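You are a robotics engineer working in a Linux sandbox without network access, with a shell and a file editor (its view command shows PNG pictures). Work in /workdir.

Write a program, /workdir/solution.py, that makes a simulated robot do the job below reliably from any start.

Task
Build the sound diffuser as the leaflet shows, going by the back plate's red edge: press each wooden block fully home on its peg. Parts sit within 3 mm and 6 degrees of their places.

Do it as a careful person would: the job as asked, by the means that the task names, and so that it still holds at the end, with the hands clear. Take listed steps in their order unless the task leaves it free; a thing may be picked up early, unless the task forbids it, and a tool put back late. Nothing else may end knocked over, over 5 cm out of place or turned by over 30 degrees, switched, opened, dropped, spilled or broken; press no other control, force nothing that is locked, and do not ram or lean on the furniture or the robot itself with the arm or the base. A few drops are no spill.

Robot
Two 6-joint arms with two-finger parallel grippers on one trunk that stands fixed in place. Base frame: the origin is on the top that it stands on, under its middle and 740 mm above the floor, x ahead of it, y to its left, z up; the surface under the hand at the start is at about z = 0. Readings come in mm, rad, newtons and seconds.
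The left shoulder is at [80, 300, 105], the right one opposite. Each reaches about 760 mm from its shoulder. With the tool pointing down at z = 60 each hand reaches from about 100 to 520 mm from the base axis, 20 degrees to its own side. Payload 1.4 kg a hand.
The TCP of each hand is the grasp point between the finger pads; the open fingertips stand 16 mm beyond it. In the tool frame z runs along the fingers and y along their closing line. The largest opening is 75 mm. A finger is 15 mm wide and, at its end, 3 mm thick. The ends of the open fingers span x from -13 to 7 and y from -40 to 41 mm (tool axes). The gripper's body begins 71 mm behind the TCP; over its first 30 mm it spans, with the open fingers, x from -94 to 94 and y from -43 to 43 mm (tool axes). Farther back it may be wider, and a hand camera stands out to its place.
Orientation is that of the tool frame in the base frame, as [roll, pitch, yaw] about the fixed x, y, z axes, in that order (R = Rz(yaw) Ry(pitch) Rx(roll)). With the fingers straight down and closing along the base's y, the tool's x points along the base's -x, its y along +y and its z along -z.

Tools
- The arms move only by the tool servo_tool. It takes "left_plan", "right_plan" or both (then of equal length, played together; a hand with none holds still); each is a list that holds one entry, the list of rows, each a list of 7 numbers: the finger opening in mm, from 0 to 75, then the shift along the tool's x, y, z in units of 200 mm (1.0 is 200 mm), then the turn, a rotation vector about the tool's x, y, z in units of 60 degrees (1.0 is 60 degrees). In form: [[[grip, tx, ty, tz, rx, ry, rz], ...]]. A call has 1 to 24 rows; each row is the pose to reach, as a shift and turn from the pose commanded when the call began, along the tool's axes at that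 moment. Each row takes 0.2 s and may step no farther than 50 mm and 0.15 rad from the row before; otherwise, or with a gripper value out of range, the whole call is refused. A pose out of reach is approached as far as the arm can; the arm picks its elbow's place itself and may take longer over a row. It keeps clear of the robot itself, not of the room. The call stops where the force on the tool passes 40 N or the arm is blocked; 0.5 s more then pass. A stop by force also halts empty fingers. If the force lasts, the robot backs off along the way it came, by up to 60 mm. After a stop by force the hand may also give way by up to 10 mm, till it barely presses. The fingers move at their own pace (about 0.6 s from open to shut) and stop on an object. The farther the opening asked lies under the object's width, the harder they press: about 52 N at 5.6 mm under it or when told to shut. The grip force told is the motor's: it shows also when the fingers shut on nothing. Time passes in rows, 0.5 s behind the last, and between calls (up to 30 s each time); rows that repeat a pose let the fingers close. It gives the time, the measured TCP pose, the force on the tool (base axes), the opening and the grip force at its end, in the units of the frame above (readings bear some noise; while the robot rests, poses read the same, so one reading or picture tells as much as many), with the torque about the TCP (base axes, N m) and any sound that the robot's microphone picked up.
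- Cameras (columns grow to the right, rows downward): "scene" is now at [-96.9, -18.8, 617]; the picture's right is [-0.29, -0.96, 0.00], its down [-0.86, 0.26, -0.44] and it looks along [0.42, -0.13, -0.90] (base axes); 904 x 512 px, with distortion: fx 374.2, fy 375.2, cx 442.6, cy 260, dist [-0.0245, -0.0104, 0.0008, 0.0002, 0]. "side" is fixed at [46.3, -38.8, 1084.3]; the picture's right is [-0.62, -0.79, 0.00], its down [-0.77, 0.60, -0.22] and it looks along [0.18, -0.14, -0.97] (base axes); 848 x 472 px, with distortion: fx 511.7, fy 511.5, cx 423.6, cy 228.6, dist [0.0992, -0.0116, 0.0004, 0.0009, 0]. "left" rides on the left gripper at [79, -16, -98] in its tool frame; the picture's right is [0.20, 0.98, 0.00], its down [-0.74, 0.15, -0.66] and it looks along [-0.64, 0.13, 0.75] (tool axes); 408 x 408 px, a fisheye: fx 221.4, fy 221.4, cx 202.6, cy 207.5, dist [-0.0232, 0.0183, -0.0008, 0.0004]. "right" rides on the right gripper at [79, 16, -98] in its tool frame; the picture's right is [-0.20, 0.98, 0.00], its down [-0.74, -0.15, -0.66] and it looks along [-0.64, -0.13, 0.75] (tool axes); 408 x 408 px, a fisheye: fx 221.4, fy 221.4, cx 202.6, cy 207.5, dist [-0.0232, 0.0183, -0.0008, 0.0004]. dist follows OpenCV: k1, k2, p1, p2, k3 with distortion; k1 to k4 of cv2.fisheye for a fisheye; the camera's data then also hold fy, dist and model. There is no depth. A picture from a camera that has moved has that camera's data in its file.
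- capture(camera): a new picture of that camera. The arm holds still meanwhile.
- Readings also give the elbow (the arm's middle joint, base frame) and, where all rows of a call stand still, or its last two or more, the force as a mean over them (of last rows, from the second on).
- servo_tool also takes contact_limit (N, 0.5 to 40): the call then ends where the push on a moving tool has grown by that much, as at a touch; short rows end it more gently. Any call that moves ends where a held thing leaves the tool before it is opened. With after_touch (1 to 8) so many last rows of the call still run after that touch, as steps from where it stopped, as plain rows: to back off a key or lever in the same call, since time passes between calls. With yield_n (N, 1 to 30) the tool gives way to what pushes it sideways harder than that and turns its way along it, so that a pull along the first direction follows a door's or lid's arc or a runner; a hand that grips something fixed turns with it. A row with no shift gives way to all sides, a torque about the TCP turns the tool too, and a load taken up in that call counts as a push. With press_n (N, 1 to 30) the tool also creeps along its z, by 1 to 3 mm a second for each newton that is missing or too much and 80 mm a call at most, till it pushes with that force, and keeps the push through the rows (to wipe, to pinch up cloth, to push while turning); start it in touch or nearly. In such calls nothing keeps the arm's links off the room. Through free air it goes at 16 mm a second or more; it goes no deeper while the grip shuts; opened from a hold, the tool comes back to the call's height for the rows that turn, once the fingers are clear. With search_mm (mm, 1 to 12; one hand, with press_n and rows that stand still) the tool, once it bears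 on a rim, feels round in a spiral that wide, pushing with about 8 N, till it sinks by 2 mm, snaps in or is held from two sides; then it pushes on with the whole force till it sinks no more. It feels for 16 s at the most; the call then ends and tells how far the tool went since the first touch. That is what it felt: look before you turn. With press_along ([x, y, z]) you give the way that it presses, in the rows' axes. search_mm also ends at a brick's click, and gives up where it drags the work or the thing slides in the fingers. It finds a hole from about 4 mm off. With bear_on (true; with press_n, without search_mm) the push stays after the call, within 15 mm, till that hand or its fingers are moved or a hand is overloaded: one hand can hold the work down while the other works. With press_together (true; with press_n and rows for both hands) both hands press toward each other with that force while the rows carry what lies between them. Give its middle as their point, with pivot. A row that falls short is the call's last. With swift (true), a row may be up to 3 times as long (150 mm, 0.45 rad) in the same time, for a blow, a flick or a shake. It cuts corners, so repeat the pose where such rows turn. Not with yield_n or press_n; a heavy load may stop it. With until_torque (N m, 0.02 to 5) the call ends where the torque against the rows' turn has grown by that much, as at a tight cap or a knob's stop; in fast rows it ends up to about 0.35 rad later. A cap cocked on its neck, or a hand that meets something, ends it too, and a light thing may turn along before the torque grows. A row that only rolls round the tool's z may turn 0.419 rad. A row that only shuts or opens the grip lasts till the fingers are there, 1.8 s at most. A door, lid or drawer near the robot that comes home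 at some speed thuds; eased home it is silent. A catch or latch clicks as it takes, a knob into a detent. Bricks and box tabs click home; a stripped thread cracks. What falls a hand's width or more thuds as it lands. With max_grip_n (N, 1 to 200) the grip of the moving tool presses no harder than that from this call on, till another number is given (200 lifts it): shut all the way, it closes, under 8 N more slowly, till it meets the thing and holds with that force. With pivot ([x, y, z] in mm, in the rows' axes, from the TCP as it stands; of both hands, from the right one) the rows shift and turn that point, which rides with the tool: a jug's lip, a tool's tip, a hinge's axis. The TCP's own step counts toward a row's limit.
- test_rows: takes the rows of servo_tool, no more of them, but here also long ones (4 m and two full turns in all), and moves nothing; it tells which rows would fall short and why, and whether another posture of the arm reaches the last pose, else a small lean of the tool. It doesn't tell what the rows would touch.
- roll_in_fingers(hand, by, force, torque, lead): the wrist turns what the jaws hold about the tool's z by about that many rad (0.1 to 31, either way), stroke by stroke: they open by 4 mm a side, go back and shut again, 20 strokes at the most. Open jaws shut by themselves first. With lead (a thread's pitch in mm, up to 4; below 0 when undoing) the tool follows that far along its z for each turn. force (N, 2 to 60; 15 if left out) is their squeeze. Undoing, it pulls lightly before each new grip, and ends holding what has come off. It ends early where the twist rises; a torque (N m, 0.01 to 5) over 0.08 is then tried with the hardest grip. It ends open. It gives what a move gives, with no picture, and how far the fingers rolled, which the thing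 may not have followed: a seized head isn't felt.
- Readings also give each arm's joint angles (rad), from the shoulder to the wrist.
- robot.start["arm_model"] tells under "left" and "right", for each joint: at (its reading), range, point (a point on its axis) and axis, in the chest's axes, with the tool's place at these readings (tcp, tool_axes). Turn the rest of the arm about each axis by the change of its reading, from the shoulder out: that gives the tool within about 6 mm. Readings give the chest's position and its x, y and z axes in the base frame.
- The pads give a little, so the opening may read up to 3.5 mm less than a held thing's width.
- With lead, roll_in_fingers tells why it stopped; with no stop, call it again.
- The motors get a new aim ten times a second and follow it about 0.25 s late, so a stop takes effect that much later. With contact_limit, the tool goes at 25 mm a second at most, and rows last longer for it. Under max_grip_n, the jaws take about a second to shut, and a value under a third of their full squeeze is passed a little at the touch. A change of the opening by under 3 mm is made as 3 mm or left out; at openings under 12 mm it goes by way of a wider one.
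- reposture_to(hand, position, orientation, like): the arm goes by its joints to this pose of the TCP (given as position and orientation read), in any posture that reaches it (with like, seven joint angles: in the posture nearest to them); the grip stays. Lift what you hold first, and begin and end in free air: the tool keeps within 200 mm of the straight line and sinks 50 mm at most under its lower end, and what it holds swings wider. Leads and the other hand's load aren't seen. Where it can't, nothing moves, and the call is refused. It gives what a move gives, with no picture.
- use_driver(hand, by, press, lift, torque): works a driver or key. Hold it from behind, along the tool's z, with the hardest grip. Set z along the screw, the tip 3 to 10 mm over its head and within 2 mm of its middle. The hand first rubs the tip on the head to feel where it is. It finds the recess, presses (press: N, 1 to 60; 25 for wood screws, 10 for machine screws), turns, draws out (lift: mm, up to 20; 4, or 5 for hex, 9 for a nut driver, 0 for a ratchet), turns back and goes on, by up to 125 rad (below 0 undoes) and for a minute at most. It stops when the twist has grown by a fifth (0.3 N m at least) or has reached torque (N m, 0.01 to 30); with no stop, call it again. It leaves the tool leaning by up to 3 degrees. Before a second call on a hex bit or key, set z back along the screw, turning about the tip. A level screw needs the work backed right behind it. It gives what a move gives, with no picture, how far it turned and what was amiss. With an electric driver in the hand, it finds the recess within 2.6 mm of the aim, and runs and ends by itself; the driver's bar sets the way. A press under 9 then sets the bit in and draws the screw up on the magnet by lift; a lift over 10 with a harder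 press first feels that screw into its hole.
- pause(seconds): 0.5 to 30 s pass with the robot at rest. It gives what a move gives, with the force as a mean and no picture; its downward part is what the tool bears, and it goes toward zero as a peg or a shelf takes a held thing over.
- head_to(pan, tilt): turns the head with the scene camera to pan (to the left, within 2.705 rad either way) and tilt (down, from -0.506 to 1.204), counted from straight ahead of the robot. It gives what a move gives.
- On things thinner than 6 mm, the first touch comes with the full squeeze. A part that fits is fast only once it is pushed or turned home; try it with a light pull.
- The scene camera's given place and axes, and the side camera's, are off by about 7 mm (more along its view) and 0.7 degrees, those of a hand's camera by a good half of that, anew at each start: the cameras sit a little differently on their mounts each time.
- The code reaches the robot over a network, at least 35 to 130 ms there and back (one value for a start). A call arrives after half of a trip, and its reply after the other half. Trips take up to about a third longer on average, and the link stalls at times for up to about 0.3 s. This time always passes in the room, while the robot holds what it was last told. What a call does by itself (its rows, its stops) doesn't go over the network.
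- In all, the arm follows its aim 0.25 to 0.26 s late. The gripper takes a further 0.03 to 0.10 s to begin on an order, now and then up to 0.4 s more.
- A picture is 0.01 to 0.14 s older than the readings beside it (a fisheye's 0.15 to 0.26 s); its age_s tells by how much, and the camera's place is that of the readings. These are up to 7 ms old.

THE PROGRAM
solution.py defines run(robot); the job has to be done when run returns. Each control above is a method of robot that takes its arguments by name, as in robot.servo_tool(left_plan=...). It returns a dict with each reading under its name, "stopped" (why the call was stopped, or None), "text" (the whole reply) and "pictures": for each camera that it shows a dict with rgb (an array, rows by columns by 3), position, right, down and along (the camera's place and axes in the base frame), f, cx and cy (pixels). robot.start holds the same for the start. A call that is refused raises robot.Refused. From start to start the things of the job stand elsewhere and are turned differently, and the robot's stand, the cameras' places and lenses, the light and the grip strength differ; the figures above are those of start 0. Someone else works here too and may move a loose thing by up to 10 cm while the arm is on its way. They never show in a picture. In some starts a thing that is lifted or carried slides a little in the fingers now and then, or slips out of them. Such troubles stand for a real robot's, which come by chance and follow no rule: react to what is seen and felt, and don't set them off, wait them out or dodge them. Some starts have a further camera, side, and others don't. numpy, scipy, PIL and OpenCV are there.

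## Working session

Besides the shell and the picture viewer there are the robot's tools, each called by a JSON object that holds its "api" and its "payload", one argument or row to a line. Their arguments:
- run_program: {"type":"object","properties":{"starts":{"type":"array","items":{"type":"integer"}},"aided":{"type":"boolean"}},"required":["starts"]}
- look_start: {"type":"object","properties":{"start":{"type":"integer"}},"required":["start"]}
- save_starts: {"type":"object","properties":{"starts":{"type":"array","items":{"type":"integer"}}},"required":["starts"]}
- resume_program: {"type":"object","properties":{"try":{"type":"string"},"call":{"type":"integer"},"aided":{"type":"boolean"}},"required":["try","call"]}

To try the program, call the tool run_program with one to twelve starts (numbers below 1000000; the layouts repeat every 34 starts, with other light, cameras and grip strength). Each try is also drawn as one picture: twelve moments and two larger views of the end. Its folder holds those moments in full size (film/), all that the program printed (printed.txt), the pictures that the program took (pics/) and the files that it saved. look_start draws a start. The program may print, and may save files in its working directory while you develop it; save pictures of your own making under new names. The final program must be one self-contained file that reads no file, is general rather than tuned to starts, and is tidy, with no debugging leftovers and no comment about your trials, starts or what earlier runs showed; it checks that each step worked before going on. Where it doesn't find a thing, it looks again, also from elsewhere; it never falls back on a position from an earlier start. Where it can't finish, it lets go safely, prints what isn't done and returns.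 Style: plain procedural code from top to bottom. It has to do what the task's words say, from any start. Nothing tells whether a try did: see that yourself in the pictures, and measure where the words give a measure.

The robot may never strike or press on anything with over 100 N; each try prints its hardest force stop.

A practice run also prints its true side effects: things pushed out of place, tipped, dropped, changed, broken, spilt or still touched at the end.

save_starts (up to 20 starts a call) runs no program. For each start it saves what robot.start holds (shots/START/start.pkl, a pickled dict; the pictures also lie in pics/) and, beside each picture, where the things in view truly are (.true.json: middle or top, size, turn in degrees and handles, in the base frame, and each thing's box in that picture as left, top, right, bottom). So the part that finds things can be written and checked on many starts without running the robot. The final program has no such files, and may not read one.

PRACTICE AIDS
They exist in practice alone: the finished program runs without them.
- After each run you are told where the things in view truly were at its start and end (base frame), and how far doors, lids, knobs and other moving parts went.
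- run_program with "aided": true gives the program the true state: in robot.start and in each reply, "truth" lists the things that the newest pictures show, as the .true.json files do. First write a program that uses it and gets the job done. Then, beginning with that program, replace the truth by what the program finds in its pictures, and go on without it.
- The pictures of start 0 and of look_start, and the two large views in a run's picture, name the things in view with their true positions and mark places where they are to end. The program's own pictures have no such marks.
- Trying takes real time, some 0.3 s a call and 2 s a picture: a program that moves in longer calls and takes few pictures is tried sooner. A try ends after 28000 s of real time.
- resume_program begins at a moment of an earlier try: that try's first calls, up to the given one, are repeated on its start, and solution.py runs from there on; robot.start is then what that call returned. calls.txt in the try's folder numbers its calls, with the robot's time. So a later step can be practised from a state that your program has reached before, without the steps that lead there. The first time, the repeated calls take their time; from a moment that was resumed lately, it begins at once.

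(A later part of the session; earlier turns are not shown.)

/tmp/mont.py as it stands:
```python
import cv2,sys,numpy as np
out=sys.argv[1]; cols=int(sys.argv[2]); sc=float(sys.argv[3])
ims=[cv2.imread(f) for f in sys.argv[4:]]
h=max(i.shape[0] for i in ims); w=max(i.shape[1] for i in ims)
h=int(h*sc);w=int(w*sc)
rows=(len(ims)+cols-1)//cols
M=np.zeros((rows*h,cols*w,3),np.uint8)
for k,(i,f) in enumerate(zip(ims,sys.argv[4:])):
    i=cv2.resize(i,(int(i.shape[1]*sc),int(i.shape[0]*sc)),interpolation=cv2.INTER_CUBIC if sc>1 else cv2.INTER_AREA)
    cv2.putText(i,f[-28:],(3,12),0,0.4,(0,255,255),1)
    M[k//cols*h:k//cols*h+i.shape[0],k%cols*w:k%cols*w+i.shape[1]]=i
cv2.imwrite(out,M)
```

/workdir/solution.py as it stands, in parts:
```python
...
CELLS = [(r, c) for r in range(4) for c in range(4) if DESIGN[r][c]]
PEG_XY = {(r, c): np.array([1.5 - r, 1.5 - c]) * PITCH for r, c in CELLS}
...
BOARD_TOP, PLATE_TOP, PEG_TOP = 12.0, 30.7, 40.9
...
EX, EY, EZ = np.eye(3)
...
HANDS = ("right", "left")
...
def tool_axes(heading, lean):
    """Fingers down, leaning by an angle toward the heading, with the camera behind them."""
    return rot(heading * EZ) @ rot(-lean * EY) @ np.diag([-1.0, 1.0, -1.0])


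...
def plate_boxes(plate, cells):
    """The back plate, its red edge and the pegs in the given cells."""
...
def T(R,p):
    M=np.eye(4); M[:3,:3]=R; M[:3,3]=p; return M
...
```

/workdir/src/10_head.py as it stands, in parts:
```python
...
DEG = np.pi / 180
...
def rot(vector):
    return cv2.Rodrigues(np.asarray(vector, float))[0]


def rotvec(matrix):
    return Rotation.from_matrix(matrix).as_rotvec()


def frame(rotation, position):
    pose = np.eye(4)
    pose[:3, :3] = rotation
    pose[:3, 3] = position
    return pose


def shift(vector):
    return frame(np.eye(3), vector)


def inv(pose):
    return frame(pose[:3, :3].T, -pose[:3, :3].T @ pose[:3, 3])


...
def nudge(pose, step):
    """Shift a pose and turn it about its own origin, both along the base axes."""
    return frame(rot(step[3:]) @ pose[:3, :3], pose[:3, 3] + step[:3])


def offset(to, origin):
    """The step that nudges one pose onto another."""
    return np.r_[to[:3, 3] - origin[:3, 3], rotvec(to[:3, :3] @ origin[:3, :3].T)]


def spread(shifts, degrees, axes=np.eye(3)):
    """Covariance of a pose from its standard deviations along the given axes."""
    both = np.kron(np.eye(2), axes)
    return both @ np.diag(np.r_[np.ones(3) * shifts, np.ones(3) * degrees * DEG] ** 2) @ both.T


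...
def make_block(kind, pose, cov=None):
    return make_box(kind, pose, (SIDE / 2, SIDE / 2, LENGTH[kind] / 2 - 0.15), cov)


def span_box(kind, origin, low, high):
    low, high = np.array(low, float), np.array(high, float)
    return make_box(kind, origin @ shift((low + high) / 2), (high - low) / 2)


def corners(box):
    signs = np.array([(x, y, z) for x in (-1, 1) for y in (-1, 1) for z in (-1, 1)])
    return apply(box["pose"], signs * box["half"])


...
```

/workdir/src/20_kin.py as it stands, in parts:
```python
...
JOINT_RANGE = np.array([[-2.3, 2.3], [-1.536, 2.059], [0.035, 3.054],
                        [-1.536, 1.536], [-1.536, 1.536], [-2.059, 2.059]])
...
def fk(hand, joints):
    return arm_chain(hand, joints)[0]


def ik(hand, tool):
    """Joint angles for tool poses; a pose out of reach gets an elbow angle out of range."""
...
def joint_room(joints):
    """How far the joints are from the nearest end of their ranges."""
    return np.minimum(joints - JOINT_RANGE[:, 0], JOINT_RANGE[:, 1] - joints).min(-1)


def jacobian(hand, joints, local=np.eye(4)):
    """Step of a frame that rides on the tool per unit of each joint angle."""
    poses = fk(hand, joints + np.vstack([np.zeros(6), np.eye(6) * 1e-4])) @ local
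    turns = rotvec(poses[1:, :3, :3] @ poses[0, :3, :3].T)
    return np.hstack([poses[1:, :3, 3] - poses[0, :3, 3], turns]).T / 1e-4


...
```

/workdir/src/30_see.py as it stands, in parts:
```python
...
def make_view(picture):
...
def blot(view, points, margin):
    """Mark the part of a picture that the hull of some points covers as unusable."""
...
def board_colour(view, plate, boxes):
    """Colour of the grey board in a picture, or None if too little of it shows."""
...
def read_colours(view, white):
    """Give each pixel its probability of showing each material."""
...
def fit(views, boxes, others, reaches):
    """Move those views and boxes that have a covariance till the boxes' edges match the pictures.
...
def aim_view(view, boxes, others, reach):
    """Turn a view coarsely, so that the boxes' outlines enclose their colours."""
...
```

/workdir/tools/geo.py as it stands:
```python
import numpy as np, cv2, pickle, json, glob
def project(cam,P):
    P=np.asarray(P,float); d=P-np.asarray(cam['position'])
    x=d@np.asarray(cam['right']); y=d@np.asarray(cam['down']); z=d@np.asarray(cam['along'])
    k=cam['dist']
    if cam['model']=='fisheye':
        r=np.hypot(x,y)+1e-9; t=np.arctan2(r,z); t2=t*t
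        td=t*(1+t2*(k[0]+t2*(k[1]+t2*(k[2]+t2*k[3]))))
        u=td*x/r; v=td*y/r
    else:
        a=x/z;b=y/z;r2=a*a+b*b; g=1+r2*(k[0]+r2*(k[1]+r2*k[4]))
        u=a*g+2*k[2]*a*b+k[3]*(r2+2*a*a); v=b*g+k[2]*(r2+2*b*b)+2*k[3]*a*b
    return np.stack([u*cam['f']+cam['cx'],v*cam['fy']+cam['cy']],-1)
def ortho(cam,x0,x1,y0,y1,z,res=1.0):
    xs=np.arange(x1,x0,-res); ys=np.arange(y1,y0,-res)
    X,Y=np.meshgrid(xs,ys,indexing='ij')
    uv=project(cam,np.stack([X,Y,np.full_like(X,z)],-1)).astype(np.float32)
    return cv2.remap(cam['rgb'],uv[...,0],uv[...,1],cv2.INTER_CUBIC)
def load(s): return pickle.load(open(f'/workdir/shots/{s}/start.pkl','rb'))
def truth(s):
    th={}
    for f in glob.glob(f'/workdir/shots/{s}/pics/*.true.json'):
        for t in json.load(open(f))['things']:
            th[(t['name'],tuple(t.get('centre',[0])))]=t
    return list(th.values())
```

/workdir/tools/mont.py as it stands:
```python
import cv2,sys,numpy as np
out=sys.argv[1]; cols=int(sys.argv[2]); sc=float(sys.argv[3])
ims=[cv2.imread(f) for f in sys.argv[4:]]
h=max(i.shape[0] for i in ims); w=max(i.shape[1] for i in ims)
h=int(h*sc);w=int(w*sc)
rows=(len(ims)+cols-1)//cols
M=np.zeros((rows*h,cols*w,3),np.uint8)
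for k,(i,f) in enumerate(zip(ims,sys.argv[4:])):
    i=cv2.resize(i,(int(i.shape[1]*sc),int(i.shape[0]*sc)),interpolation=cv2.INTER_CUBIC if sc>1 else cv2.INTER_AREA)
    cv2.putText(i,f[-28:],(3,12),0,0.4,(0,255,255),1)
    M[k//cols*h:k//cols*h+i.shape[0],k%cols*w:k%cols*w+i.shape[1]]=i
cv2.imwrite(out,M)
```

```bash
cd /workdir && cat > src/40_arm.py <<'E'
# ---------------------------------------------------------------- moving an arm

# An arm's errors: joint offsets, sag, wind-up under the motors' push, camera mount, base shift.
ERROR_MEAN = np.r_[np.zeros(12), np.full(6, 0.25), np.zeros(8)]
ERROR_SIGMA = np.r_[np.full(6, 2.0 * DEG), np.array([0.01, 1, 1, 1.5, 1.5, 1]) * DEG, np.full(6, 0.2),
                    np.full(3, 2.5), np.full(3, 0.4 * DEG), np.full(2, 8.0)]
ERROR_WANDER = np.array([0.2, 0.3, 0.3, 0.6, 0.6, 0.6]) * DEG
FRICTION = np.array([0.3, 0.6, 0.6, 0.7, 0.7, 0.55]) * DEG


def read_pose(reply, hand):
    return frame(Rotation.from_euler("xyz", reply[hand + "_orientation"]).as_matrix(), reply[hand + "_position"])


def make_arm(start, hand):
    read = read_pose(start, hand)
    return {"hand": hand, "aim": read, "read": read, "grip": 75.0, "width": start[hand + "_width"],
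            "mount": inv(read) @ make_view(start["pictures"][hand])["pose"], "held": None, "white": None,
            "errors": ERROR_MEAN.copy(), "cov": np.diag(ERROR_SIGMA ** 2)}


def take_readings(job, reply):
    for arm in job["arms"].values():
        read = read_pose(reply, arm["hand"])
        moved = np.abs(ik(arm["hand"], read) - ik(arm["hand"], arm["read"]))
        arm["cov"][:6, :6] += np.diag(ERROR_WANDER ** 2 * np.minimum(moved.sum() / 2 + moved * 5, 1))
        arm["read"], arm["width"] = read, reply[arm["hand"] + "_width"]
        arm["force"] = np.array(reply[arm["hand"] + "_contact_force"])
    return reply


def motor_push(arm):
    """How far the joints' aims lie beyond their readings."""
    return ik(arm["hand"], arm["aim"]) - ik(arm["hand"], arm["read"])


def joint_errors(arm, joints, push, errors):
    weight = jacobian(arm["hand"], joints, shift((-44, 0, -70)))[2] / (300, 300, 300, 150, 100, 100)
    return errors[:6] + errors[6:12] * weight - errors[12:18] * push


def true_joints(arm, errors=None):
    joints = ik(arm["hand"], arm["read"])
    push = np.clip(motor_push(arm), -3 * DEG, 3 * DEG)
    return joints + joint_errors(arm, joints, push, arm["errors"] if errors is None else errors)


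def base_shift(arm):
    return shift(np.r_[arm["errors"][24:], 0])


def true_tool(arm):
    return base_shift(arm) @ fk(arm["hand"], true_joints(arm))


def true_mount(arm):
    return nudge(arm["mount"], arm["errors"][18:24])


def joints_for(arm, tool):
    return ik(arm["hand"], inv(base_shift(arm)) @ tool)


def camera_guess(arm):
    """Where the hand's camera should be, and how that depends on the arm's errors."""
    def camera(errors):
        return (shift(np.r_[errors[24:], 0]) @ fk(arm["hand"], true_joints(arm, errors))
                @ nudge(arm["mount"], errors[18:24]))
    pose = camera(arm["errors"])
    steps = np.diag(ERROR_SIGMA * 0.01)
    return pose, np.array([offset(camera(arm["errors"] + s), pose) / s.sum() for s in steps]).T


def learn_errors(arm, slopes, miss, noise):
    """One step of a Kalman filter on the arm's errors."""
    gain = arm["cov"] @ slopes.T @ np.linalg.inv(slopes @ arm["cov"] @ slopes.T + noise)
    arm["errors"] = arm["errors"] + gain @ miss
    arm["cov"] = arm["cov"] - gain @ slopes @ arm["cov"]


def aims_along(arm, path):
    """The poses to command so that the joints follow a path in spite of errors and friction."""
    here, push, aims = true_joints(arm), np.clip(motor_push(arm), -2 * DEG, 2 * DEG), []
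    for joints in path:
        step = joints - here
        way = np.sign(step) * (np.abs(step) > 0.12 * DEG)
        eager = np.where(np.abs(step) > 2 * DEG, 1.2 * FRICTION, np.maximum(FRICTION, way * push))
        push, here = np.where(way != 0, way * eager, push), np.where(way != 0, joints, here)
        aim = here - joint_errors(arm, here, push, arm["errors"]) + push
        aims.append(fk(arm["hand"], np.clip(aim, JOINT_RANGE[:, 0], JOINT_RANGE[:, 1])))
    return aims


def between(start, end, stride, angle):
    """Poses along the straight way between two poses, without the first."""
    step = offset(end, start)
    count = int(max(np.linalg.norm(step[:3]) / stride, np.linalg.norm(step[3:]) / angle)) + 1
    return [nudge(start, step * (i + 1) / count) for i in range(count)]


def play(job, arm, aims, **options):
    """Send poses to the arm as rows. Returns the last reply."""
    poses = [arm["aim"]]
    for aim in aims:
        poses += between(poses[-1], aim, 48, 0.145)
    for first in range(1, len(poses), 24):
        steps = [inv(arm["aim"]) @ pose for pose in poses[first:first + 24]]
        rows = [[float(arm["grip"])] + (s[:3, 3] / 200).tolist() + (rotvec(s[:3, :3]) / (60 * DEG)).tolist()
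                for s in steps]
        reply = job["robot"].servo_tool(**{arm["hand"] + "_plan": [rows]}, **options)
        arm["aim"] = arm["aim"] @ steps[-1]
        take_readings(job, reply)
        if reply["stopped"]:
            arm["aim"] = arm["read"]
            break
    return reply


def glide(job, arm, tool, stride=20.0, **options):
    """Move the tool in a straight line."""
    path = joints_for(arm, np.array(between(true_tool(arm), tool, stride, 0.1)))
    return play(job, arm, aims_along(arm, path), **options)


def settle(job, arm, tool, tolerance):
    """Correct the tool's pose by the readings."""
    for _ in range(4):
        miss = offset(tool, true_tool(arm))
        if np.linalg.norm(miss[:3]) < tolerance and np.linalg.norm(miss[3:]) < tolerance * 0.6 * DEG:
            break
        glide(job, arm, tool)


def set_grip(job, arm, width):
    arm["grip"] = width
    return play(job, arm, [arm["aim"]])
E
cat > exp/base2.py <<'E'
import time, pickle
np.set_printoptions(suppress=True,linewidth=200,precision=1)
LOG=[]
class Spy:
    def __init__(s,robot): s.r=robot; s.start=robot.start; s.Refused=robot.Refused; s.tag=''; s.job=None; LOG.append(dict(robot.start,call='start',tag='',kw={}))
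    def __getattr__(s,name):
        def f(**kw):
            t=time.time(); r=getattr(s.r,name)(**kw)
            e=dict(r); e.update(call=name,kw=kw,tag=s.tag,real=time.time()-t)
            if s.job: e['aim']={h:a['aim'].copy() for h,a in s.job['arms'].items()}
            LOG.append(e); return r
        return f
def save(): pickle.dump(LOG,open('log.pkl','wb'))
def tpose(t):
    R=rot([0,0,np.radians(t['yaw'])])
    if t['tilt']>45: R=R@rot([0,np.pi/2,0])
    return frame(R,t['centre'])
def tblocks(tr): return [make_block(t['name'].split()[0],tpose(t)) for t in tr if 'block' in t['name']]
def fmt(o): return np.r_[o[:3],o[3:]/DEG]
def show(arm,tag=''):
    e=[x for x in LOG if 't' in x][-1]
    print(tag,'t',e['t'],'true',true_tool(arm)[:3,3],'read-aim',fmt(offset(arm['read'],arm['aim'])),'push',motor_push(arm)/DEG,'F',arm['force'],'w',arm['width'],'real %.1f'%e['real'],e['stopped'] or '')
def jgo(job,arm,tool,hold=0):
    q0=true_joints(arm); q=joints_for(arm,tool); assert joint_room(q)>0.02,q
    n=1
    while True:
        Q=q0+np.linspace(0,1,n+1)[:,None]*(q-q0); P=fk(arm['hand'],Q)
        if max(max(np.linalg.norm(o[:3])/38,np.linalg.norm(o[3:])/0.12) for o in [offset(b,a) for a,b in zip(P[:-1],P[1:])])<=1: break
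        n+=1
    return play(job,arm,aims_along(arm,list(Q[1:])+[q]*hold))
FINGER=np.array([(6,0,16),(-8,0,16),(6,3,16),(6,24,-58),(6,24,-75),(6,0,-75),(-56,0,-70),(-56,24,-70)],float)
def hand_view(job,arm):
    r=job['robot'].capture(camera=arm['hand']); v=make_view(r['pictures'][arm['hand']]); job['truth']=r.get('truth')
    arm['read']=v['pose']@inv(arm['mount'])
    v['pose']=true_mount(arm)
    for s in (1,-1): blot(v,(FINGER+(0,arm['width']/2,0))*(1,s,1),5)
    blot(v,corners(span_box('',np.eye(4),(-60,-60,-150),(8,60,-66))),5)
    return v
def locate(job,arm,boxes):
    v=hand_view(job,arm)
    if arm['held'] is not None:
        read_colours(v,arm['white'])
        b=arm['held']; b['cov']=spread((5,2,5),(1.5,5,1.5))
        fit([v],[b],[],(6,4,2.5,1.5)); blot(v,corners(b),3)
    guess,slopes=camera_guess(arm); v['pose']=guess; v['cov']=slopes@arm['cov']@slopes.T*2+spread(1,0.2)
    w=board_colour(v,job['plate'],boxes)
    if w is not None: arm['white']=w
    read_colours(v,arm['white']); aim_view(v,boxes,[],6); cov=fit([v],boxes,[],(5,3,2,1.5))[0]
    miss=offset(v['pose'],guess)
    learn_errors(arm,slopes,miss,cov+spread(0.2,0.05))
    print('  look: miss',fmt(miss),'sd',fmt(np.sqrt(np.diag(cov))),'support %.2f'%(sum(b['support']*b['shown'] for b in boxes)/sum(b['shown'] for b in boxes)),
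          '' if arm['held'] is None else ('held',arm['held']['pose'][:3,3],rotvec(arm['held']['pose'][:3,:3]@np.diag([-1.,1,-1]))/DEG,'%.2f'%arm['held']['support']))
    return v
E
python - <<'E'
exec(open('tools/dev.py').read())
for t in truth(0): print(t['name'],t.get('centre'),t.get('yaw'),t.get('tilt'))
print(len(load(0).get('truth',[])))
L=pickle.load(open('runs/005_start0/log.pkl','rb')); print(len(L[0]['truth']))
E
```

```text
orange diffuser block [363.0, -438.0, 37.0] -61.0 0
brown diffuser block [269.0, 8.0, 62.0] -87.0 0
beige diffuser block [269.0, -329.0, 25.0] -88.0 0
teal diffuser block [192.0, -1.0, 33.0] -88.0 90
teal diffuser block [258.0, 75.0, 33.0] -94.0 90
beige diffuser block [171.0, -331.0, 25.0] -20.0 0
brown diffuser block [270.0, -407.0, 62.0] -94.0 0
orange diffuser block [175.0, 73.0, 37.0] -107.0 0
brown diffuser block [290.0, -474.0, 33.0] 62.0 90
orange diffuser block [193.0, -487.0, 37.0] -89.0 0
beige diffuser block [428.0, 27.0, 25.0] 36.0 0
beige diffuser block [398.0, -329.0, 25.0] 166.0 0
teal diffuser block [385.0, 120.0, 33.0] -123.0 90
brown diffuser block [195.0, 169.0, 62.0] -88.0 0
teal diffuser block [193.0, -409.0, 50.0] -91.0 0
orange t-shirt [306.0, -685.0, 36.0] None None
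0
16
```

```bash
cd /workdir && cat > exp/e3.py <<'E'
def run(robot):
    robot=Spy(robot); job={'robot':robot,'arms':{h:make_arm(robot.start,h) for h in HANDS},'plate':shift([295,-160,0])}; robot.job=job
    take_readings(job,robot.start)
    arm=job['arms']['right']; TB=tblocks(robot.start['truth']); PB=plate_boxes(job['plate'],CELLS)
    def repost(P):
        r=robot.reposture_to(hand='right',position=P[:3,3].tolist(),orientation=Rotation.from_matrix(P[:3,:3]).as_euler('xyz').tolist()); arm['aim']=P; take_readings(job,r); show(arm,'repost'); print(r['text'][:300].split('left_position')[0])
    try:
        repost(frame(tool_axes(0,20*DEG),[260,-400,190]))
        jgo(job,arm,frame(tool_axes(0,20*DEG),[330,-260,180])); show(arm); locate(job,arm,PB+TB)
        repost(shift([2,0,0])@arm['read'])
        jgo(job,arm,frame(tool_axes(20*DEG,15*DEG),[300,-200,140])); show(arm); locate(job,arm,PB+TB)
        b=min(TB,key=lambda b:np.linalg.norm(b['pose'][:2,3]-(398,-329)))
        G=frame(tool_axes(-14*DEG,15*DEG),b['pose'][:3,3]+(0,0,11))
        jgo(job,arm,shift([0,0,130])@G); glide(job,arm,shift([0,0,45])@G); show(arm); locate(job,arm,PB+TB)
        settle(job,arm,shift([0,0,40])@G,1.5); show(arm); locate(job,arm,PB+TB)
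        glide(job,arm,G); show(arm,'at grasp'); print(G[:3,3]); locate(job,arm,PB+TB)
        set_grip(job,arm,0); show(arm,'shut'); print(LOG[-1]['right_finger_force'])
        TB=[x for x in TB if x is not b]
        B=frame(rot(-14*DEG*EZ),b['pose'][:3,3]); held=inv(true_tool(arm))@B; held[1,3]=0
        arm['held']=make_block('beige',held)
        glide(job,arm,shift([0,0,120])@G); show(arm,'lift'); locate(job,arm,PB+TB)
        seat=job['plate']@shift(np.r_[PEG_XY[2,1],PLATE_TOP+12.5])
        def where(tag):
            v=locate(job,arm,PB+TB); X=v['pose']@inv(true_mount(arm))@arm['held']['pose']
            print(tag,'block-seat',fmt(offset(X,seat)),[(t['centre'],t['yaw'],t['tilt']) for t in job['truth'] if 'beige' in t['name'] and np.linalg.norm(np.array(t['centre'])[:2]-seat[:2,3])<20])
        def goal(dx,dy,dz,yaw): return nudge(seat,np.array([dx,dy,dz,0,0,yaw*DEG]))@inv(arm['held']['pose'])
        jgo(job,arm,goal(0,0,90,0)); glide(job,arm,goal(0,0,25,0)); show(arm); where('hover')
        for dx,dy,yaw in ((0,0,0),(2,0,0),(0,2,0),(0,0,5),(4,0,0),(3,3,0),(0,0,10)):
            print('=== trial',dx,dy,yaw); robot.tag='trial'
            settle(job,arm,goal(dx,dy,20,yaw),1.0); where('a')
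            settle(job,arm,goal(dx,dy,14,yaw),0.7); show(arm); where('b')
            glide(job,arm,goal(dx,dy,-6,yaw),stride=4); show(arm,'down'); where('c')
            for n in (12,28):
                r=robot.servo_tool(right_plan=[[[0,0,0,0,0,0,0]]*8],press_n=n,press_along=(arm['aim'][:3,:3].T@-EZ).tolist()); take_readings(job,r); show(arm,'press %d'%n)
                print(r['text'].split('t: ')[0][:400], r['text'].split('head pan')[-1][:400]); where('d')
            P=shift([0,0,25])@arm['read']
            r=play(job,arm,[shift([0,0,15])@arm['aim'],shift([0,0,30])@arm['aim'],shift([0,0,45])@arm['aim']]); show(arm,'up')
            repost(shift([0,0,5])@arm['read']); where('e')
    finally: save()
E
cat src/*.py exp/base2.py exp/e3.py > solution.py
```

```text
(no output)
```

{"api": "run_program", "payload": {
  "starts": [0],
  "aided": true
}}

```text
start 0: the program ran to its end; ended at 125 s after 154 calls; force stops 0; side effects: diff block11 is still touched; picture: runs/006_start0/film.png
truly, at the start (base frame, mm): orange diffuser block middle [363.0, -438.0, 37.0], turned -61.0 degrees; brown diffuser block middle [269.0, 8.0, 62.0], turned -87.0 degrees; beige diffuser block middle [269.0, -329.0, 25.0], turned -88.0 degrees; teal diffuser block middle [192.0, -1.0, 33.0], turned -88.0 degrees; teal diffuser block middle [258.0, 75.0, 33.0], turned -94.0 degrees; beige diffuser block middle [171.0, -331.0, 25.0], turned -20.0 degrees; brown diffuser block middle [270.0, -407.0, 62.0], turned -94.0 degrees; orange diffuser block middle [175.0, 73.0, 37.0], turned -107.0 degrees; brown diffuser block middle [290.0, -474.0, 33.0], turned 62.0 degrees; orange diffuser block middle [193.0, -487.0, 37.0], turned -89.0 degrees;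 beige diffuser block middle [428.0, 27.0, 25.0], turned 36.0 degrees; beige diffuser block middle [398.0, -329.0, 25.0], turned 166.0 degrees; teal diffuser block middle [385.0, 120.0, 33.0], turned -123.0 degrees; brown diffuser block middle [195.0, 169.0, 62.0], turned -88.0 degrees; teal diffuser block middle [193.0, -409.0, 50.0], turned -91.0 degrees; orange t-shirt middle [306.0, -685.0, 36.0], its own corners (two of the hem, then the upper outer ends) [[310.0, -764.0, 5.0], [302.0, -692.0, 5.0], [404.0, -636.0, 5.0], [229.0, -740.0, 5.0]], the middle of its top edge [329.0, -601.0, 9.0], 20% lying open
truly, at the end (base frame, mm): orange diffuser block middle [363.0, -438.0, 37.0], turned -61.0 degrees; brown diffuser block middle [270.0, 8.0, 62.0], turned -87.0 degrees; beige diffuser block middle [269.0, -329.0, 25.0], turned -88.0 degrees; teal diffuser block middle [192.0, -1.0, 33.0], turned -89.0 degrees; teal diffuser block middle [258.0, 75.0, 33.0], turned -94.0 degrees; beige diffuser block middle [171.0, -331.0, 25.0], turned -20.0 degrees; brown diffuser block middle [270.0, -407.0, 62.0], turned -94.0 degrees; orange diffuser block middle [175.0, 73.0, 37.0], turned -107.0 degrees; brown diffuser block middle [290.0, -474.0, 33.0], turned 63.0 degrees; orange diffuser block middle [193.0, -487.0, 37.0], turned -89.0 degrees; beige diffuser block middle [428.0, 27.0, 25.0], turned 36.0 degrees; beige diffuser block middle [280.0, -137.0, 54.0], turned -168.0 degrees; teal diffuser block middle [385.0, 120.0, 33.0], turned -124.0 degrees; brown diffuser block middle [195.0, 169.0, 62.0], turned -88.0 degrees; teal diffuser block middle [194.0, -409.0, 50.0], turned -91.0 degrees; diffuser back plate middle [307.0, -159.0, 27.0], turned -90.0 degrees
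 [([280.0, -133.0, 55.0], -177.0, 20)]
=== trial 0 0 10
  look: miss [-1.3 -0.3  0.1 -0.4  0.3  0.1] sd [0.1 0.1 0.1 0.  0.  0. ] support 0.82 ('held', array([ 7. , -1.8, -6.4]), array([ 1.4, 19.9,  2.2]), '0.37')
a block-seat [-0.9  0.6 21.6  0.5 -1.5  9.4] [([277.0, -135.0, 69.0], -169.0, 20)]
 t 116.0 true [ 280.6 -135.7   53.1] read-aim [-5.1  0.3 -9.3 -0.6  1.7  1.1] push [-0.3 -1.2 -0.9  0.4 -0.7  0.5] F [-0.5  0.8 -3.4] w 41.4 real 1.1 
  look: miss [ 0.   1.4  0.4  0.3 -0.1 -0.2] sd [0.1 0.1 0.1 0.  0.  0. ] support 0.83 ('held', array([ 8.1, -0.9, -6.4]), array([ 1.7, 17.5,  2.3]), '0.41')
b block-seat [-0.4 -0.6 13.6 -0.1 -2.3  8.9] [([279.0, -137.0, 62.0], -169.0, 22)]
down t 117.7 true [ 281.8 -134.1   44.4] read-aim [ 1.5  0.9 14.9  0.2 -1.5 -0.8] push [-0.5  2.   1.6 -2.3  1.1 -1.1] F [-2.7 -0.2 10.3] w 41.4 real 3.1 
  look: miss [ 0.1 -0.6 -1.5 -0.4  0.1  0.1] sd [0.1 0.1 0.1 0.  0.  0. ] support 0.83 ('held', array([ 8.1, -0.8, -6.3]), array([ 1.7, 17.5,  2.2]), '0.32')
c block-seat [ 0.4 -0.3  3.   0.  -0.9  9.7] [([280.0, -137.0, 51.0], -168.0, 23)]
press 12 t 120.0 true [ 281.9 -134.7   42.4] read-aim [ 1.6  1.  14.7  0.3 -1.4 -0.7] push [-0.4  1.9  1.6 -2.3  0.9 -0.9] F [-2.9 -0.8 13.3] w 41.4 real 6.8 
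 , tilt: [-0.29, 1.112]
  look: miss [ 0.1 -0.5  0.3  0.2  0.1  0.1] sd [0.1 0.1 0.1 0.  0.  0. ] support 0.84 ('held', array([ 8.2, -0.9, -6.4]), array([ 1.6, 17.2,  2.3]), '0.32')
d block-seat [ 0.5 -0.5  2.8  0.5 -0.9  9.8] [([280.0, -137.0, 51.0], -168.0, 23)]
press 28 t 122.4 true [ 281.8 -134.1   38.4] read-aim [ 1.5  1.4 10.8  0.5 -1.7 -0.4] push [-0.5  1.9  0.6 -0.9  0.8 -0.7] F [-7.3 -2.1 27.5] w 41.4 real 7.1 
 , tilt: [-0.29, 1.112]
  look: miss [ 0.1 -0.8  2.4  0.4 -0.4 -0.1] sd [0.1 0.1 0.1 0.  0.  0. ] support 0.84 ('held', array([ 7.9, -0.8, -6.5]), array([ 1.1, 16.9,  2.6]), '0.29')
d block-seat [ 1.2 -0.7  1.7  1.5 -2.1  9.8] [([280.0, -137.0, 51.0], -168.0, 24)]
up t 123.7 true [ 283.7 -134.7   44.4] read-aim [  2.    1.  -27.6   0.1  -1.2  -0.3] push [-0.3 -1.1 -5.6  7.6  0.7 -0.5] F [-4.1 -2.3 -2.5] w 41.4 real 5.5 
repost t 124.5 true [ 283.  -135.4   46.8] read-aim [-0.6 -0.4 -3.4 -0.1  0.1 -0. ] push [-0.  -0.2 -0.5  0.6  0.  -0. ] F [-1.2 -0.9 -2.3] w 41.4 real 3.0 
t: 124.5

  look: miss [-1.4  0.3 -1.2 -0.2  0.2 -0.1] sd [0.1 0.1 0.1 0.  0.  0. ] support 0.83 ('held', array([ 7.2, -0.7, -6.8]), array([ 1.1, 16.5,  2.6]), '0.27')
e block-seat [ 0.8 -1.1  6.3  0.8 -1.1  9.9] [([280.0, -137.0, 54.0], -168.0, 26)]
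```

```bash
cd /workdir && head -75 runs/006_start0/printed.txt | cut -c1-210; ls runs/006_start0/pics | head -30
```

```text
repost t 1.1 true [ 260.1 -410.9  191.4] read-aim [ 0.1 -8.8  1.1 -2.4  0.1  2.2] push [ 0.5 -0.2  0.3  0.5  1.1  3.3] F [ 1.1 -0.2  1.1] w 75.0 real 1.0 
t: 1.1

 t 2.8 true [ 327.1 -258.7  177.3] read-aim [-8.1  0.3 -3.1  0.4  1.7  1.9] push [ 0.2  0.4 -0.8 -1.1 -1.4  1.8] F [-3.1 -1.3 -3. ] w 75.0 real 1.4 
  look: miss [ -5.6 -11.3  -2.4   0.2  -1.7   2.7] sd [0.2 0.2 0.1 0.  0.1 0. ] support 0.90 
repost t 3.7 true [ 327.2 -264.9  179.8] read-aim [-1.3 -0.4  0.3 -0.2 -0.2 -0.7] push [-0.1  0.5 -0.4  0.1  0.5 -0.7] F [-0.6 -0.5 -0.2] w 75.0 real 0.7 
t: 3.7

 t 4.8 true [ 300.3 -199.   141.7] read-aim [ 0.8 -2.4  6.5 -0.4 -0.5 -1.4] push [ 0.2  0.3  1.2 -1.2  0.8 -1. ] F [0.5 0.2 2.4] w 75.0 real 0.9 
  look: miss [ 3.3  2.4  1.2  0.  -0.8 -4.5] sd [0.2 0.1 0.1 0.  0.1 0. ] support 0.87 
 t 8.3 true [ 394.2 -330.9   83.8] read-aim [-2.9 -2.1  8.5 -0.8  0.2  0.2] push [-0.   0.8  1.  -2.   0.8  0.4] F [-0.6 -0.1  2.2] w 75.0 real 1.7 
  look: miss [-4.1  3.9 -0.2  1.3  1.8  1.9] sd [0.2 0.2 0.1 0.1 0.1 0. ] support 0.77 
 t 11.7 true [ 397.7 -327.9   79.4] read-aim [-2.3 -4.4  0.9 -1.2 -0.7  0.4] push [ 0.2  1.1 -1.2  0.9  0.9  0.9] F [-5.   0.2 -2.9] w 75.0 real 0.7 
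  look: miss [ 3.6 -1.4 -4.9 -0.1 -0.9 -0.2] sd [0.2 0.2 0.1 0.1 0.1 0. ] support 0.76 
at grasp t 13.1 true [ 396.1 -328.4   33.8] read-aim [ 0.7  0.   7.4  0.5 -0.5  0.4] push [ 0.2  0.8  0.7 -1.1 -0.7  0.5] F [-1.   0.2  1.6] w 75.0 real 1.1 
[ 398. -329.   36.]
  look: miss [-1.7 -0.4 -4.5 -0.3  0.1 -0.3] sd [0.2 0.1 0.1 0.  0.1 0. ] support 0.70 
shut t 14.7 true [ 397.2 -329.6   28.5] read-aim [ 2.4 -0.2  7.2  0.5 -0.8  0.3] push [ 0.3  0.7  0.8 -0.7 -0.6  0.5] F [ 1.6 -0.5  3.6] w 41.5 real 3.6 
51.8
lift t 16.7 true [ 403.6 -329.4  152.1] read-aim [ 3.8 -3.1 -2.9 -0.6 -1.2 -0.8] push [ 0.2  0.4 -1.2  2.   0.7 -0.4] F [-3.  -0.1 -3.1] w 41.4 real 3.8 
  look: miss [ 0.1 -0.1 -3.3 -0.4  0.2  0.9] sd [0.5 0.4 0.2 0.1 0.1 0. ] support 0.79 ('held', array([0.2, 0.9, 4. ]), array([-1. , 14.6, -0.5]), '0.78')
 t 20.1 true [ 265.4 -140.5   73.2] read-aim [-4.9 -1.   6.1 -0.   1.3  0.6] push [-0.   0.3  1.1 -2.3 -0.9  0.5] F [ 0.  -0.4  0.7] w 41.4 real 2.6 
  look: miss [-1.8 11.  10.3 -0.2 -0.8 -0.4] sd [0.1 0.1 0.1 0.  0.1 0. ] support 0.81 ('held', array([1.8, 0.7, 2.8]), array([-1. , 13.6,  0.8]), '0.81')
hover block-seat [-0.8  8.1 37.1 -0.6 -0.6 -3.7] [([268.0, -126.0, 74.0], 175.0, 1)]
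=== trial 0 0 0
  look: miss [ 2.1  3.7 -0.8  0.4  0.  -0.4] sd [0.1 0.1 0.1 0.  0.  0. ] support 0.84 ('held', array([ 8.2,  0.5, -1.9]), array([-0.3, 12.2,  1.5]), '0.79')
a block-seat [-10.2  -2.6  18.6  -1.3  -1.1  -1.7] [([263.0, -142.0, 59.0], 178.0, 2)]
 t 26.6 true [ 298.5 -120.3   67. ] read-aim [22.3 22.1 16.6  5.9 -5.2  0.2] push [ 0.1  1.6  2.6  3.6 -1.7  0.1] F [ 2.1  1.  10.5] w 41.4 real 2.7 
  look: miss [-9.  -9.  -6.3 -2.8  2.7  0.3] sd [0.1 0.1 0.1 0.  0.  0. ] support 0.83 ('held', array([ 7.9,  0.3, -2. ]), array([ 0.6, 10.9,  1.4]), '0.93')
b block-seat [ 6.6  5.2 11.8  0.8 -3.2 -0.6] [([279.0, -133.0, 54.0], 179.0, 2)]
down t 28.5 true [ 276.8 -142.1   53.5] read-aim [ 9.2  5.  32.2  1.6 -3.7 -0.1] push [-0.3  3.8  3.8 -3.7  0.9 -0.2] F [-1.7  0.6 24.4] w 41.4 real 4.8 
  look: miss [ 6.5  6.2 -3.3  2.6 -2.6  0.3] sd [0.1 0.1 0.1 0.  0.  0. ] support 0.82 ('held', array([ 8.2, -0.4, -2. ]), array([ 0. , 16.2,  1.1]), '0.80')
c block-seat [ 5.8  5.  11.2  2.6  3.   1.4] [([279.0, -133.0, 54.0], -179.0, 3)]
press 12 t 30.8 true [ 286.6 -131.3   55.1] read-aim [ 9.2  4.9 32.5  1.6 -3.7  0.1] push [-0.2  3.8  3.8 -3.7  0.8 -0. ] F [-2.9 -1.2 11.8] w 41.4 real 5.4 
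 , tilt: [-0.29, 1.112]
  look: miss [-0.1  0.4 -1.2  0.2  0.  -0.1] sd [0.1 0.1 0.1 0.  0.  0. ] support 0.82 ('held', array([ 7.6, -1. , -2.5]), array([ 0.3, 16.8,  0.8]), '0.80')
d block-seat [ 6.6  5.3 12.   2.5  3.8  1.9] [([279.0, -133.0, 54.0], -179.0, 3)]
press 28 t 33.1 true [ 286.1 -130.7   50. ] read-aim [ 8.5  4.4 27.9  1.5 -3.4  0.3] push [-0.2  3.5  3.1 -2.9  0.7  0.2] F [-2.5 -0.9 27. ] w 41.4 real 6.2 
 , tilt: [-0.29, 1.112]
  look: miss [ 0.3 -0.1  2.8  0.5 -0.5 -0.2] sd [0.1 0.1 0.1 0.  0.  0. ] support 0.82 ('held', array([ 8. , -2. , -3.2]), array([ 1. , 18.7,  0.5]), '0.84')
d block-seat [ 6.5  3.6 10.5  2.   5.2  2.3] [([280.0, -133.0, 54.0], -178.0, 5)]
up t 34.4 true [ 277.6 -138.2   49.8] read-aim [  2.9   0.2 -12.1   0.1  -1.5   0.2] push [-0.2 -0.  -2.8  4.   0.8  0.1] F [-4.7 -2.5 -2. ] w 41.4 real 3.7 
repost t 35.2 true [ 275.6 -138.8   53.9] read-aim [-2.8 -1.8 -3.5 -0.5  0.6  0.2] push [-0.1 -0.2 -0.6  0.1  0.1  0.1] F [-1.2 -1.6 -1.6] w 41.4 real 1.5 
t: 35.2

  look: miss [ 1.7  1.2 -0.2 -0.3  0.1 -0.1] sd [0.1 0.1 0.1 0.  0.  0. ] support 0.82 ('held', array([ 7.4, -1.1, -4. ]), array([ 1. , 19.1,  0.8]), '0.94')
e block-seat [-3.3 -2.4 12.5 -0.3  9.   1.9] [([270.0, -140.0, 55.0], -178.0, 8)]
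=== trial 2 0 0
  look: miss [-1.4 -0.9  0.2 -0.5  0.3  0.4] sd [0.1 0.1 0.1 0.  0.  0. ] support 0.83 ('held', array([ 7.1, -1.4, -4.1]), array([ 1.1, 20.3,  0.7]), '0.87')
a block-seat [-0.5 -1.7 20.5 -0.5  2.   1.4] [([274.0, -138.0, 66.0], -179.0, 0)]
 t 41.7 true [ 280.5 -136.2   57. ] read-aim [ 0.  -3.3 -1.4  0.1 -0.8 -1.3] push [ 0.2  0.9 -1.2  0.8  0.7 -0.9] F [-2.6 -3.6 -2. ] w 41.4 real 1.0 
  look: miss [ 2.  -1.1  2.4  0.3 -0.1 -0.1] sd [0.1 0.1 0.1 0.  0.  0. ] support 0.84 ('held', array([ 5.3, -2.4, -1.9]), array([ 1.5, 17.2,  1. ]), '0.89')
b block-seat [ 4.4 -2.1 16.  -0.  -3.1  0.3] [([276.0, -138.0, 59.0], -179.0, 2)]
down t 43.6 true [ 279.9 -135.4   46.9] read-aim [ 1.5 -0.5 14.5 -0.3 -1.6  1.2] push [-0.5  2.   1.5 -2.2  1.   1. ] F [-4.1 -1.1 12.5] w 41.4 real 4.3 
  look: miss [-0.1  3.3 -2.9  0.2  0.2 -1.2] sd [0.1 0.1 0.1 0.  0.  0. ] support 0.82 ('held', array([ 5.2, -2.7, -1.7]), array([ 1.6, 17.2,  1.1]), '0.86')
c block-seat [ 1.4 -0.6  0.2 -0.1 -0.6 -0.1] [([273.0, -137.0, 44.0], -180.0, 1)]
press 12 t 45.9 true [ 278.7 -134.3   43.9] read-aim [ 1.5 -0.5 14.4 -0.3 -1.6  1.2] push [-0.5  2.   1.5 -2.2  1.   1. ] F [-4.2 -0.2 13.9] w 41.4 real 6.7 
 , tilt: [-0.29, 1.112]
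  look: miss [ 0.1  0.   0.1  0.1  0.  -0.1] sd [0.1 0.1 0.1 0.  0.  0. ] support 0.83 ('held', array([ 4.6, -2.8, -1.1]), array([ 1.6, 17.2,  1.2]), '1.00')
d block-seat [ 2.1 -0.8 -0.1  0.1 -0.5 -0.3] [([273.0, -137.0, 44.0], -180.0, 1)]
press 28 t 48.1 true [ 277.5 -134.7   40.3] read-aim [ 0.7 -0.8 11.4 -0.2 -1.6  1.3] push [-0.5  2.   0.7 -1.4  0.9  1. ] F [-4.8  0.3 28.2] w 41.4 real 7.4 
 , tilt: [-0.29, 1.112]
  look: miss [ 0.3 -0.4  2.4  0.4 -0.5 -0. ] sd [0.1 0.1 0.1 0.  0.  0. ] support 0.82 ('held', array([ 4.6, -2.9, -1.1]), array([ 1.9, 17. ,  1.3]), '0.89')
d block-seat [ 1.7 -1.  -0.8  0.2 -1.2 -0.5] [([273.0, -138.0, 44.0], -180.0, 1)]
up t 49.5 true [ 278.1 -135.3   44.3] read-aim [  1.4  -0.6 -26.7  -0.2  -1.2   0.8] push [-0.3 -0.9 -5.5  7.3  0.7  0.8] F [-1.7 -2.2 -2.3] w 41.4 real 4.0 
repost t 50.2 true [ 278.9 -134.5   47.4] read-aim [-0.1 -0.2 -4.  -0.1 -0.1 -0. ] push [-0.1 -0.2 -0.8  1.   0.2 -0.1] F [ 0.  -1.1 -2.2] w 41.4 real 2.3 
t: 50.2

  look: miss [-0.6 -1.4 -0.5 -0.4  0.2  0.8] sd [0.1 0.1 0.1 0.  0.  0. ] support 0.85 ('held', array([ 5.7, -1.9, -5. ]), array([ 2.3, 15.3,  1.6]), '0.81')
e block-seat [-0.7  0.2  6.7 -0.5 -1.9 -1.4] [([273.0, -137.0, 48.0], 180.0, 1)]
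=== trial 0 2 0
  look: miss [ 0.4  1.3  0.5 -0.2  0.2 -0. ] sd [0.1 0.1 0.1 0.  0.  0. ] support 0.83 ('held', array([ 5.5, -2.1, -4.1]), array([ 2.3, 16.1,  1.6]), '0.92')
a block-seat [ 3.   3.8 20.1  0.1  0.1 -0.3] [([276.0, -135.0, 62.0], -180.0, 2)]
 t 56.9 true [ 274.7 -134.4   53.3] read-aim [-2.  -0.8 -1.3  0.4 -0.   0.7] push [ 0.1  0.7 -0.9  0.7 -0.4  0.7] F [-3.  -2.7 -1.2] w 41.4 real 1.4 
  look: miss [-0.1 -0.  -1.   0.3 -0.5 -0.4] sd [0.1 0.1 0.1 0.  0.  0. ] support 0.83 ('held', array([ 5.5, -2. , -5.2]), array([ 2.4, 15.5,  1.6]), '0.80')
000_left.json
000_left.png
000_right.json
000_right.png
000_scene.json
000_scene.png
000_side.json
000_side.png
003_right.json
003_right.png
006_right.json
006_right.png
010_right.json
010_right.png
015_right.json
015_right.png
018_right.json
018_right.png
021_right.json
021_right.png
025_right.json
025_right.png
030_right.json
030_right.png
036_right.json
036_right.png
038_right.json
038_right.png
041_right.json
041_right.png
```

```bash
cd /workdir && P=runs/006_start0/pics; python tools/mont.py v/a.png 4 1.2 $P/018_right.png $P/021_right.png $P/025_right.png $P/030_right.png $P/036_right.png $P/038_right.png $P/041_right.png $(ls $P/*_right.png | sed -n 20p); grep -E "^(===|[abcde] block|down|press|up)" runs/006_start0/printed.txt | tail -52 | cut -c1-170
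```

```text
down t 58.5 true [ 277.1 -132.8   57.6] read-aim [-1.  -0.7 25.5 -0.  -1.4 -0.1] push [-0.6  3.2  3.  -5.1  1.  -0.4] F [-4.1  0.3 21. ] w 41.4 real 4.3 
c block-seat [-5.5  0.1 15.2 -0.6 -2.7  0.5] [([270.0, -138.0, 54.0], -178.0, 3)]
press 12 t 60.8 true [ 275.2 -134.9   54. ] read-aim [-0.9 -0.8 25.8  0.1 -1.4  0. ] push [-0.5  3.3  3.  -5.1  0.9 -0.3] F [-5.8 -2.7 13.7] w 41.4 real 6.2 
d block-seat [-4.4 -0.6 14.1 -0.9 -4.8  0.3] [([270.0, -138.0, 54.0], -178.0, 3)]
press 28 t 63.1 true [ 274.  -135.4   49.6] read-aim [-1.5 -1.  22.2  0.1 -1.3  0.5] push [-0.5  3.1  2.3 -4.3  0.7  0.2] F [-6.3 -1.8 29.5] w 41.4 real 7.1 
d block-seat [-5.1 -0.8 14.3 -0.5 -2.8  0.5] [([270.0, -138.0, 54.0], -178.0, 3)]
up t 64.4 true [ 277.  -135.    54.6] read-aim [ -0.7  -1.3 -16.4  -0.4  -0.6   0.3] push [-0.3 -0.3 -3.6  4.1  0.7  0.1] F [-3.7 -2.  -1.4] w 41.4 real 3.0 
e block-seat [-4.8 -2.1 14.9 -1.2  3.5  0.9] [([269.0, -139.0, 57.0], -178.0, 4)]
=== trial 0 0 5
a block-seat [-1.2 -1.9 19.3  0.2  2.3  5. ] [([272.0, -138.0, 62.0], -174.0, 1)]
b block-seat [-2.  -0.9 13.3 -0.   0.2  5.8] [([270.0, -138.0, 55.0], -174.0, 1)]
down t 73.2 true [ 277.1 -134.5   52.1] read-aim [-1.8  3.3 20.8  1.1 -0.1  1.4] push [-0.2  2.3  2.8 -4.2 -1.1  0.9] F [-2.7 -0.8 17.6] w 41.4 real 3.7 
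c block-seat [-1.  -0.4  9.3  0.6 -3.7  4.9] [([272.0, -138.0, 51.0], -174.0, 2)]
press 12 t 75.5 true [ 277.  -134.8   50.7] read-aim [-1.7  3.3 20.9  1.1 -0.2  1.1] push [-0.3  2.3  2.9 -4.2 -0.9  0.6] F [-2.  -0.7 12.8] w 41.4 real 5.8 
d block-seat [-0.8 -0.6  8.9  0.6 -3.9  4.5] [([272.0, -137.0, 51.0], -174.0, 2)]
press 28 t 77.8 true [ 276.2 -135.2   46.7] read-aim [-2.2  3.1 17.3  1.5 -0.7  1.1] push [-0.3  2.8  1.5 -2.7 -1.   0.5] F [-6.6 -2.4 29.3] w 41.4 real 6.2 
d block-seat [ 0.6 -1.   6.8  1.3 -3.1  4.6] [([273.0, -138.0, 51.0], -175.0, 2)]
up t 79.1 true [ 277.7 -135.6   53.1] read-aim [ -2.1   1.9 -20.3   0.7  -0.    0.9] push [-0.2 -0.4 -4.4  5.4 -0.7  0.5] F [-2.5 -2.  -2.1] w 41.4 real 3.4 
e block-seat [-3.3 -3.2 12.4  0.   1.6  4.7] [([270.0, -140.0, 55.0], -175.0, 1)]
=== trial 4 0 0
a block-seat [ 4.6 -1.  19.9 -0.2  0.5 -0.1] [([278.0, -138.0, 63.0], -179.0, 1)]
b block-seat [ 6.2 -1.9 12.6  0.3 -2.6  0.6] [([277.0, -139.0, 56.0], -179.0, 1)]
down t 87.7 true [ 279.8 -137.6   53.4] read-aim [ 2.2 -2.5 22.2 -0.1 -2.6  1.1] push [-0.4  3.5  1.8 -3.1  1.4  1.2] F [-4.1 -3.2 16.1] w 41.4 real 4.0 
c block-seat [ 2.3 -2.6 12.4  0.1 -4.5 -0. ] [([277.0, -140.0, 54.0], -179.0, 1)]
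press 12 t 90.0 true [ 280.8 -137.2   52. ] read-aim [ 2.4 -2.4 22.2 -0.1 -2.6  1.1] push [-0.3  3.5  1.8 -3.1  1.4  1.2] F [-5.6 -2.7 13.6] w 41.4 real 6.5 
d block-seat [ 2.5 -2.5 12.5 -0.  -4.4 -0.2] [([277.0, -140.0, 54.0], -179.0, 1)]
press 28 t 92.3 true [ 286.  -134.7   38.9] read-aim [ 6.8  0.  10.3  0.2 -3.1  0.7] push [-0.2  2.   0.2  0.5  1.5  0.9] F [-3.4 -1.6 27.3] w 41.4 real 6.9 
d block-seat [ 9.1 -1.9  1.2  1.1  5.6 -0.4] [([282.0, -137.0, 50.0], -179.0, 20)]
up t 93.6 true [ 281.4 -135.5   47.3] read-aim [  3.   -0.5 -26.9   0.1  -1.6   0.5] push [-0.1 -0.7 -5.9  8.   0.8  0.6] F [-1.7 -1.8 -1.9] w 41.4 real 3.7 
e block-seat [ 3.5 -2.2  6.7  1.   7.  -1. ] [([277.0, -138.0, 55.0], -179.0, 22)]
=== trial 3 3 0
a block-seat [ 2.9  3.9 18.3  0.2  0.8  0.4] [([275.0, -132.0, 68.0], -178.0, 16)]
b block-seat [-1.3  0.4 12.5 -0.6 -4.9 -0.1] [([273.0, -136.0, 63.0], -178.0, 15)]
down t 102.6 true [ 283.3 -135.9   43.1] read-aim [-6.4 -9.3  2.9 -1.9 -0.3 -0.5] push [-0.4  1.7 -0.8 -2.   1.9 -0.4] F [-5.4 -3.9  4.2] w 41.4 real 3.9 
c block-seat [ 1.8 -0.1  1.3 -0.7 -1.1  0.4] [([278.0, -137.0, 49.0], -178.0, 19)]
press 12 t 104.9 true [ 281.5 -134.5   41.5] read-aim [-6.4 -9.1  2.4 -1.9 -0.2 -0.5] push [-0.4  1.6 -0.8 -1.9  1.8 -0.4] F [-5.  -2.9 14.9] w 41.4 real 7.7 
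d block-seat [ 2.  -0.2  1.2 -0.9 -0.7  0.6] [([278.0, -137.0, 49.0], -178.0, 19)]
press 28 t 107.2 true [ 281.2 -134.9   38.5] read-aim [-6.8 -9.3 -0.6 -2.1 -0.2 -0.1] push [-0.5  1.4 -1.3 -1.3  1.8 -0.1] F [-8.6 -1.4 29.6] w 41.4 real 6.7 
d block-seat [ 2.3 -0.5  0.9 -0.8 -0.7  0.9] [([278.0, -137.0, 49.0], -178.0, 19)]
up t 108.6 true [ 284.8 -133.1   46.3] read-aim [ -5.   -8.  -38.2  -1.8   0.2  -0. ] push [-0.2 -1.2 -7.7  7.6  1.3  0.2] F [-2.6 -1.5 -2.1] w 41.4 real 4.3 
e block-seat [ 4.3  4.4  7.5 -0.1 -0.5  1.3] [([280.0, -133.0, 55.0], -177.0, 20)]
=== trial 0 0 10
a block-seat [-0.9  0.6 21.6  0.5 -1.5  9.4] [([277.0, -135.0, 69.0], -169.0, 20)]
b block-seat [-0.4 -0.6 13.6 -0.1 -2.3  8.9] [([279.0, -137.0, 62.0], -169.0, 22)]
down t 117.7 true [ 281.8 -134.1   44.4] read-aim [ 1.5  0.9 14.9  0.2 -1.5 -0.8] push [-0.5  2.   1.6 -2.3  1.1 -1.1] F [-2.7 -0.2 10.3] w 41.4 real 3.1 
c block-seat [ 0.4 -0.3  3.   0.  -0.9  9.7] [([280.0, -137.0, 51.0], -168.0, 23)]
press 12 t 120.0 true [ 281.9 -134.7   42.4] read-aim [ 1.6  1.  14.7  0.3 -1.4 -0.7] push [-0.4  1.9  1.6 -2.3  0.9 -0.9] F [-2.9 -0.8 13.3] w 41.4 real 6.8 
d block-seat [ 0.5 -0.5  2.8  0.5 -0.9  9.8] [([280.0, -137.0, 51.0], -168.0, 23)]
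press 28 t 122.4 true [ 281.8 -134.1   38.4] read-aim [ 1.5  1.4 10.8  0.5 -1.7 -0.4] push [-0.5  1.9  0.6 -0.9  0.8 -0.7] F [-7.3 -2.1 27.5] w 41.4 real 7.1 
d block-seat [ 1.2 -0.7  1.7  1.5 -2.1  9.8] [([280.0, -137.0, 51.0], -168.0, 24)]
up t 123.7 true [ 283.7 -134.7   44.4] read-aim [  2.    1.  -27.6   0.1  -1.2  -0.3] push [-0.3 -1.1 -5.6  7.6  0.7 -0.5] F [-4.1 -2.3 -2.5] w 41.4 real 5.5 
e block-seat [ 0.8 -1.1  6.3  0.8 -1.1  9.9] [([280.0, -137.0, 54.0], -168.0, 26)]
```

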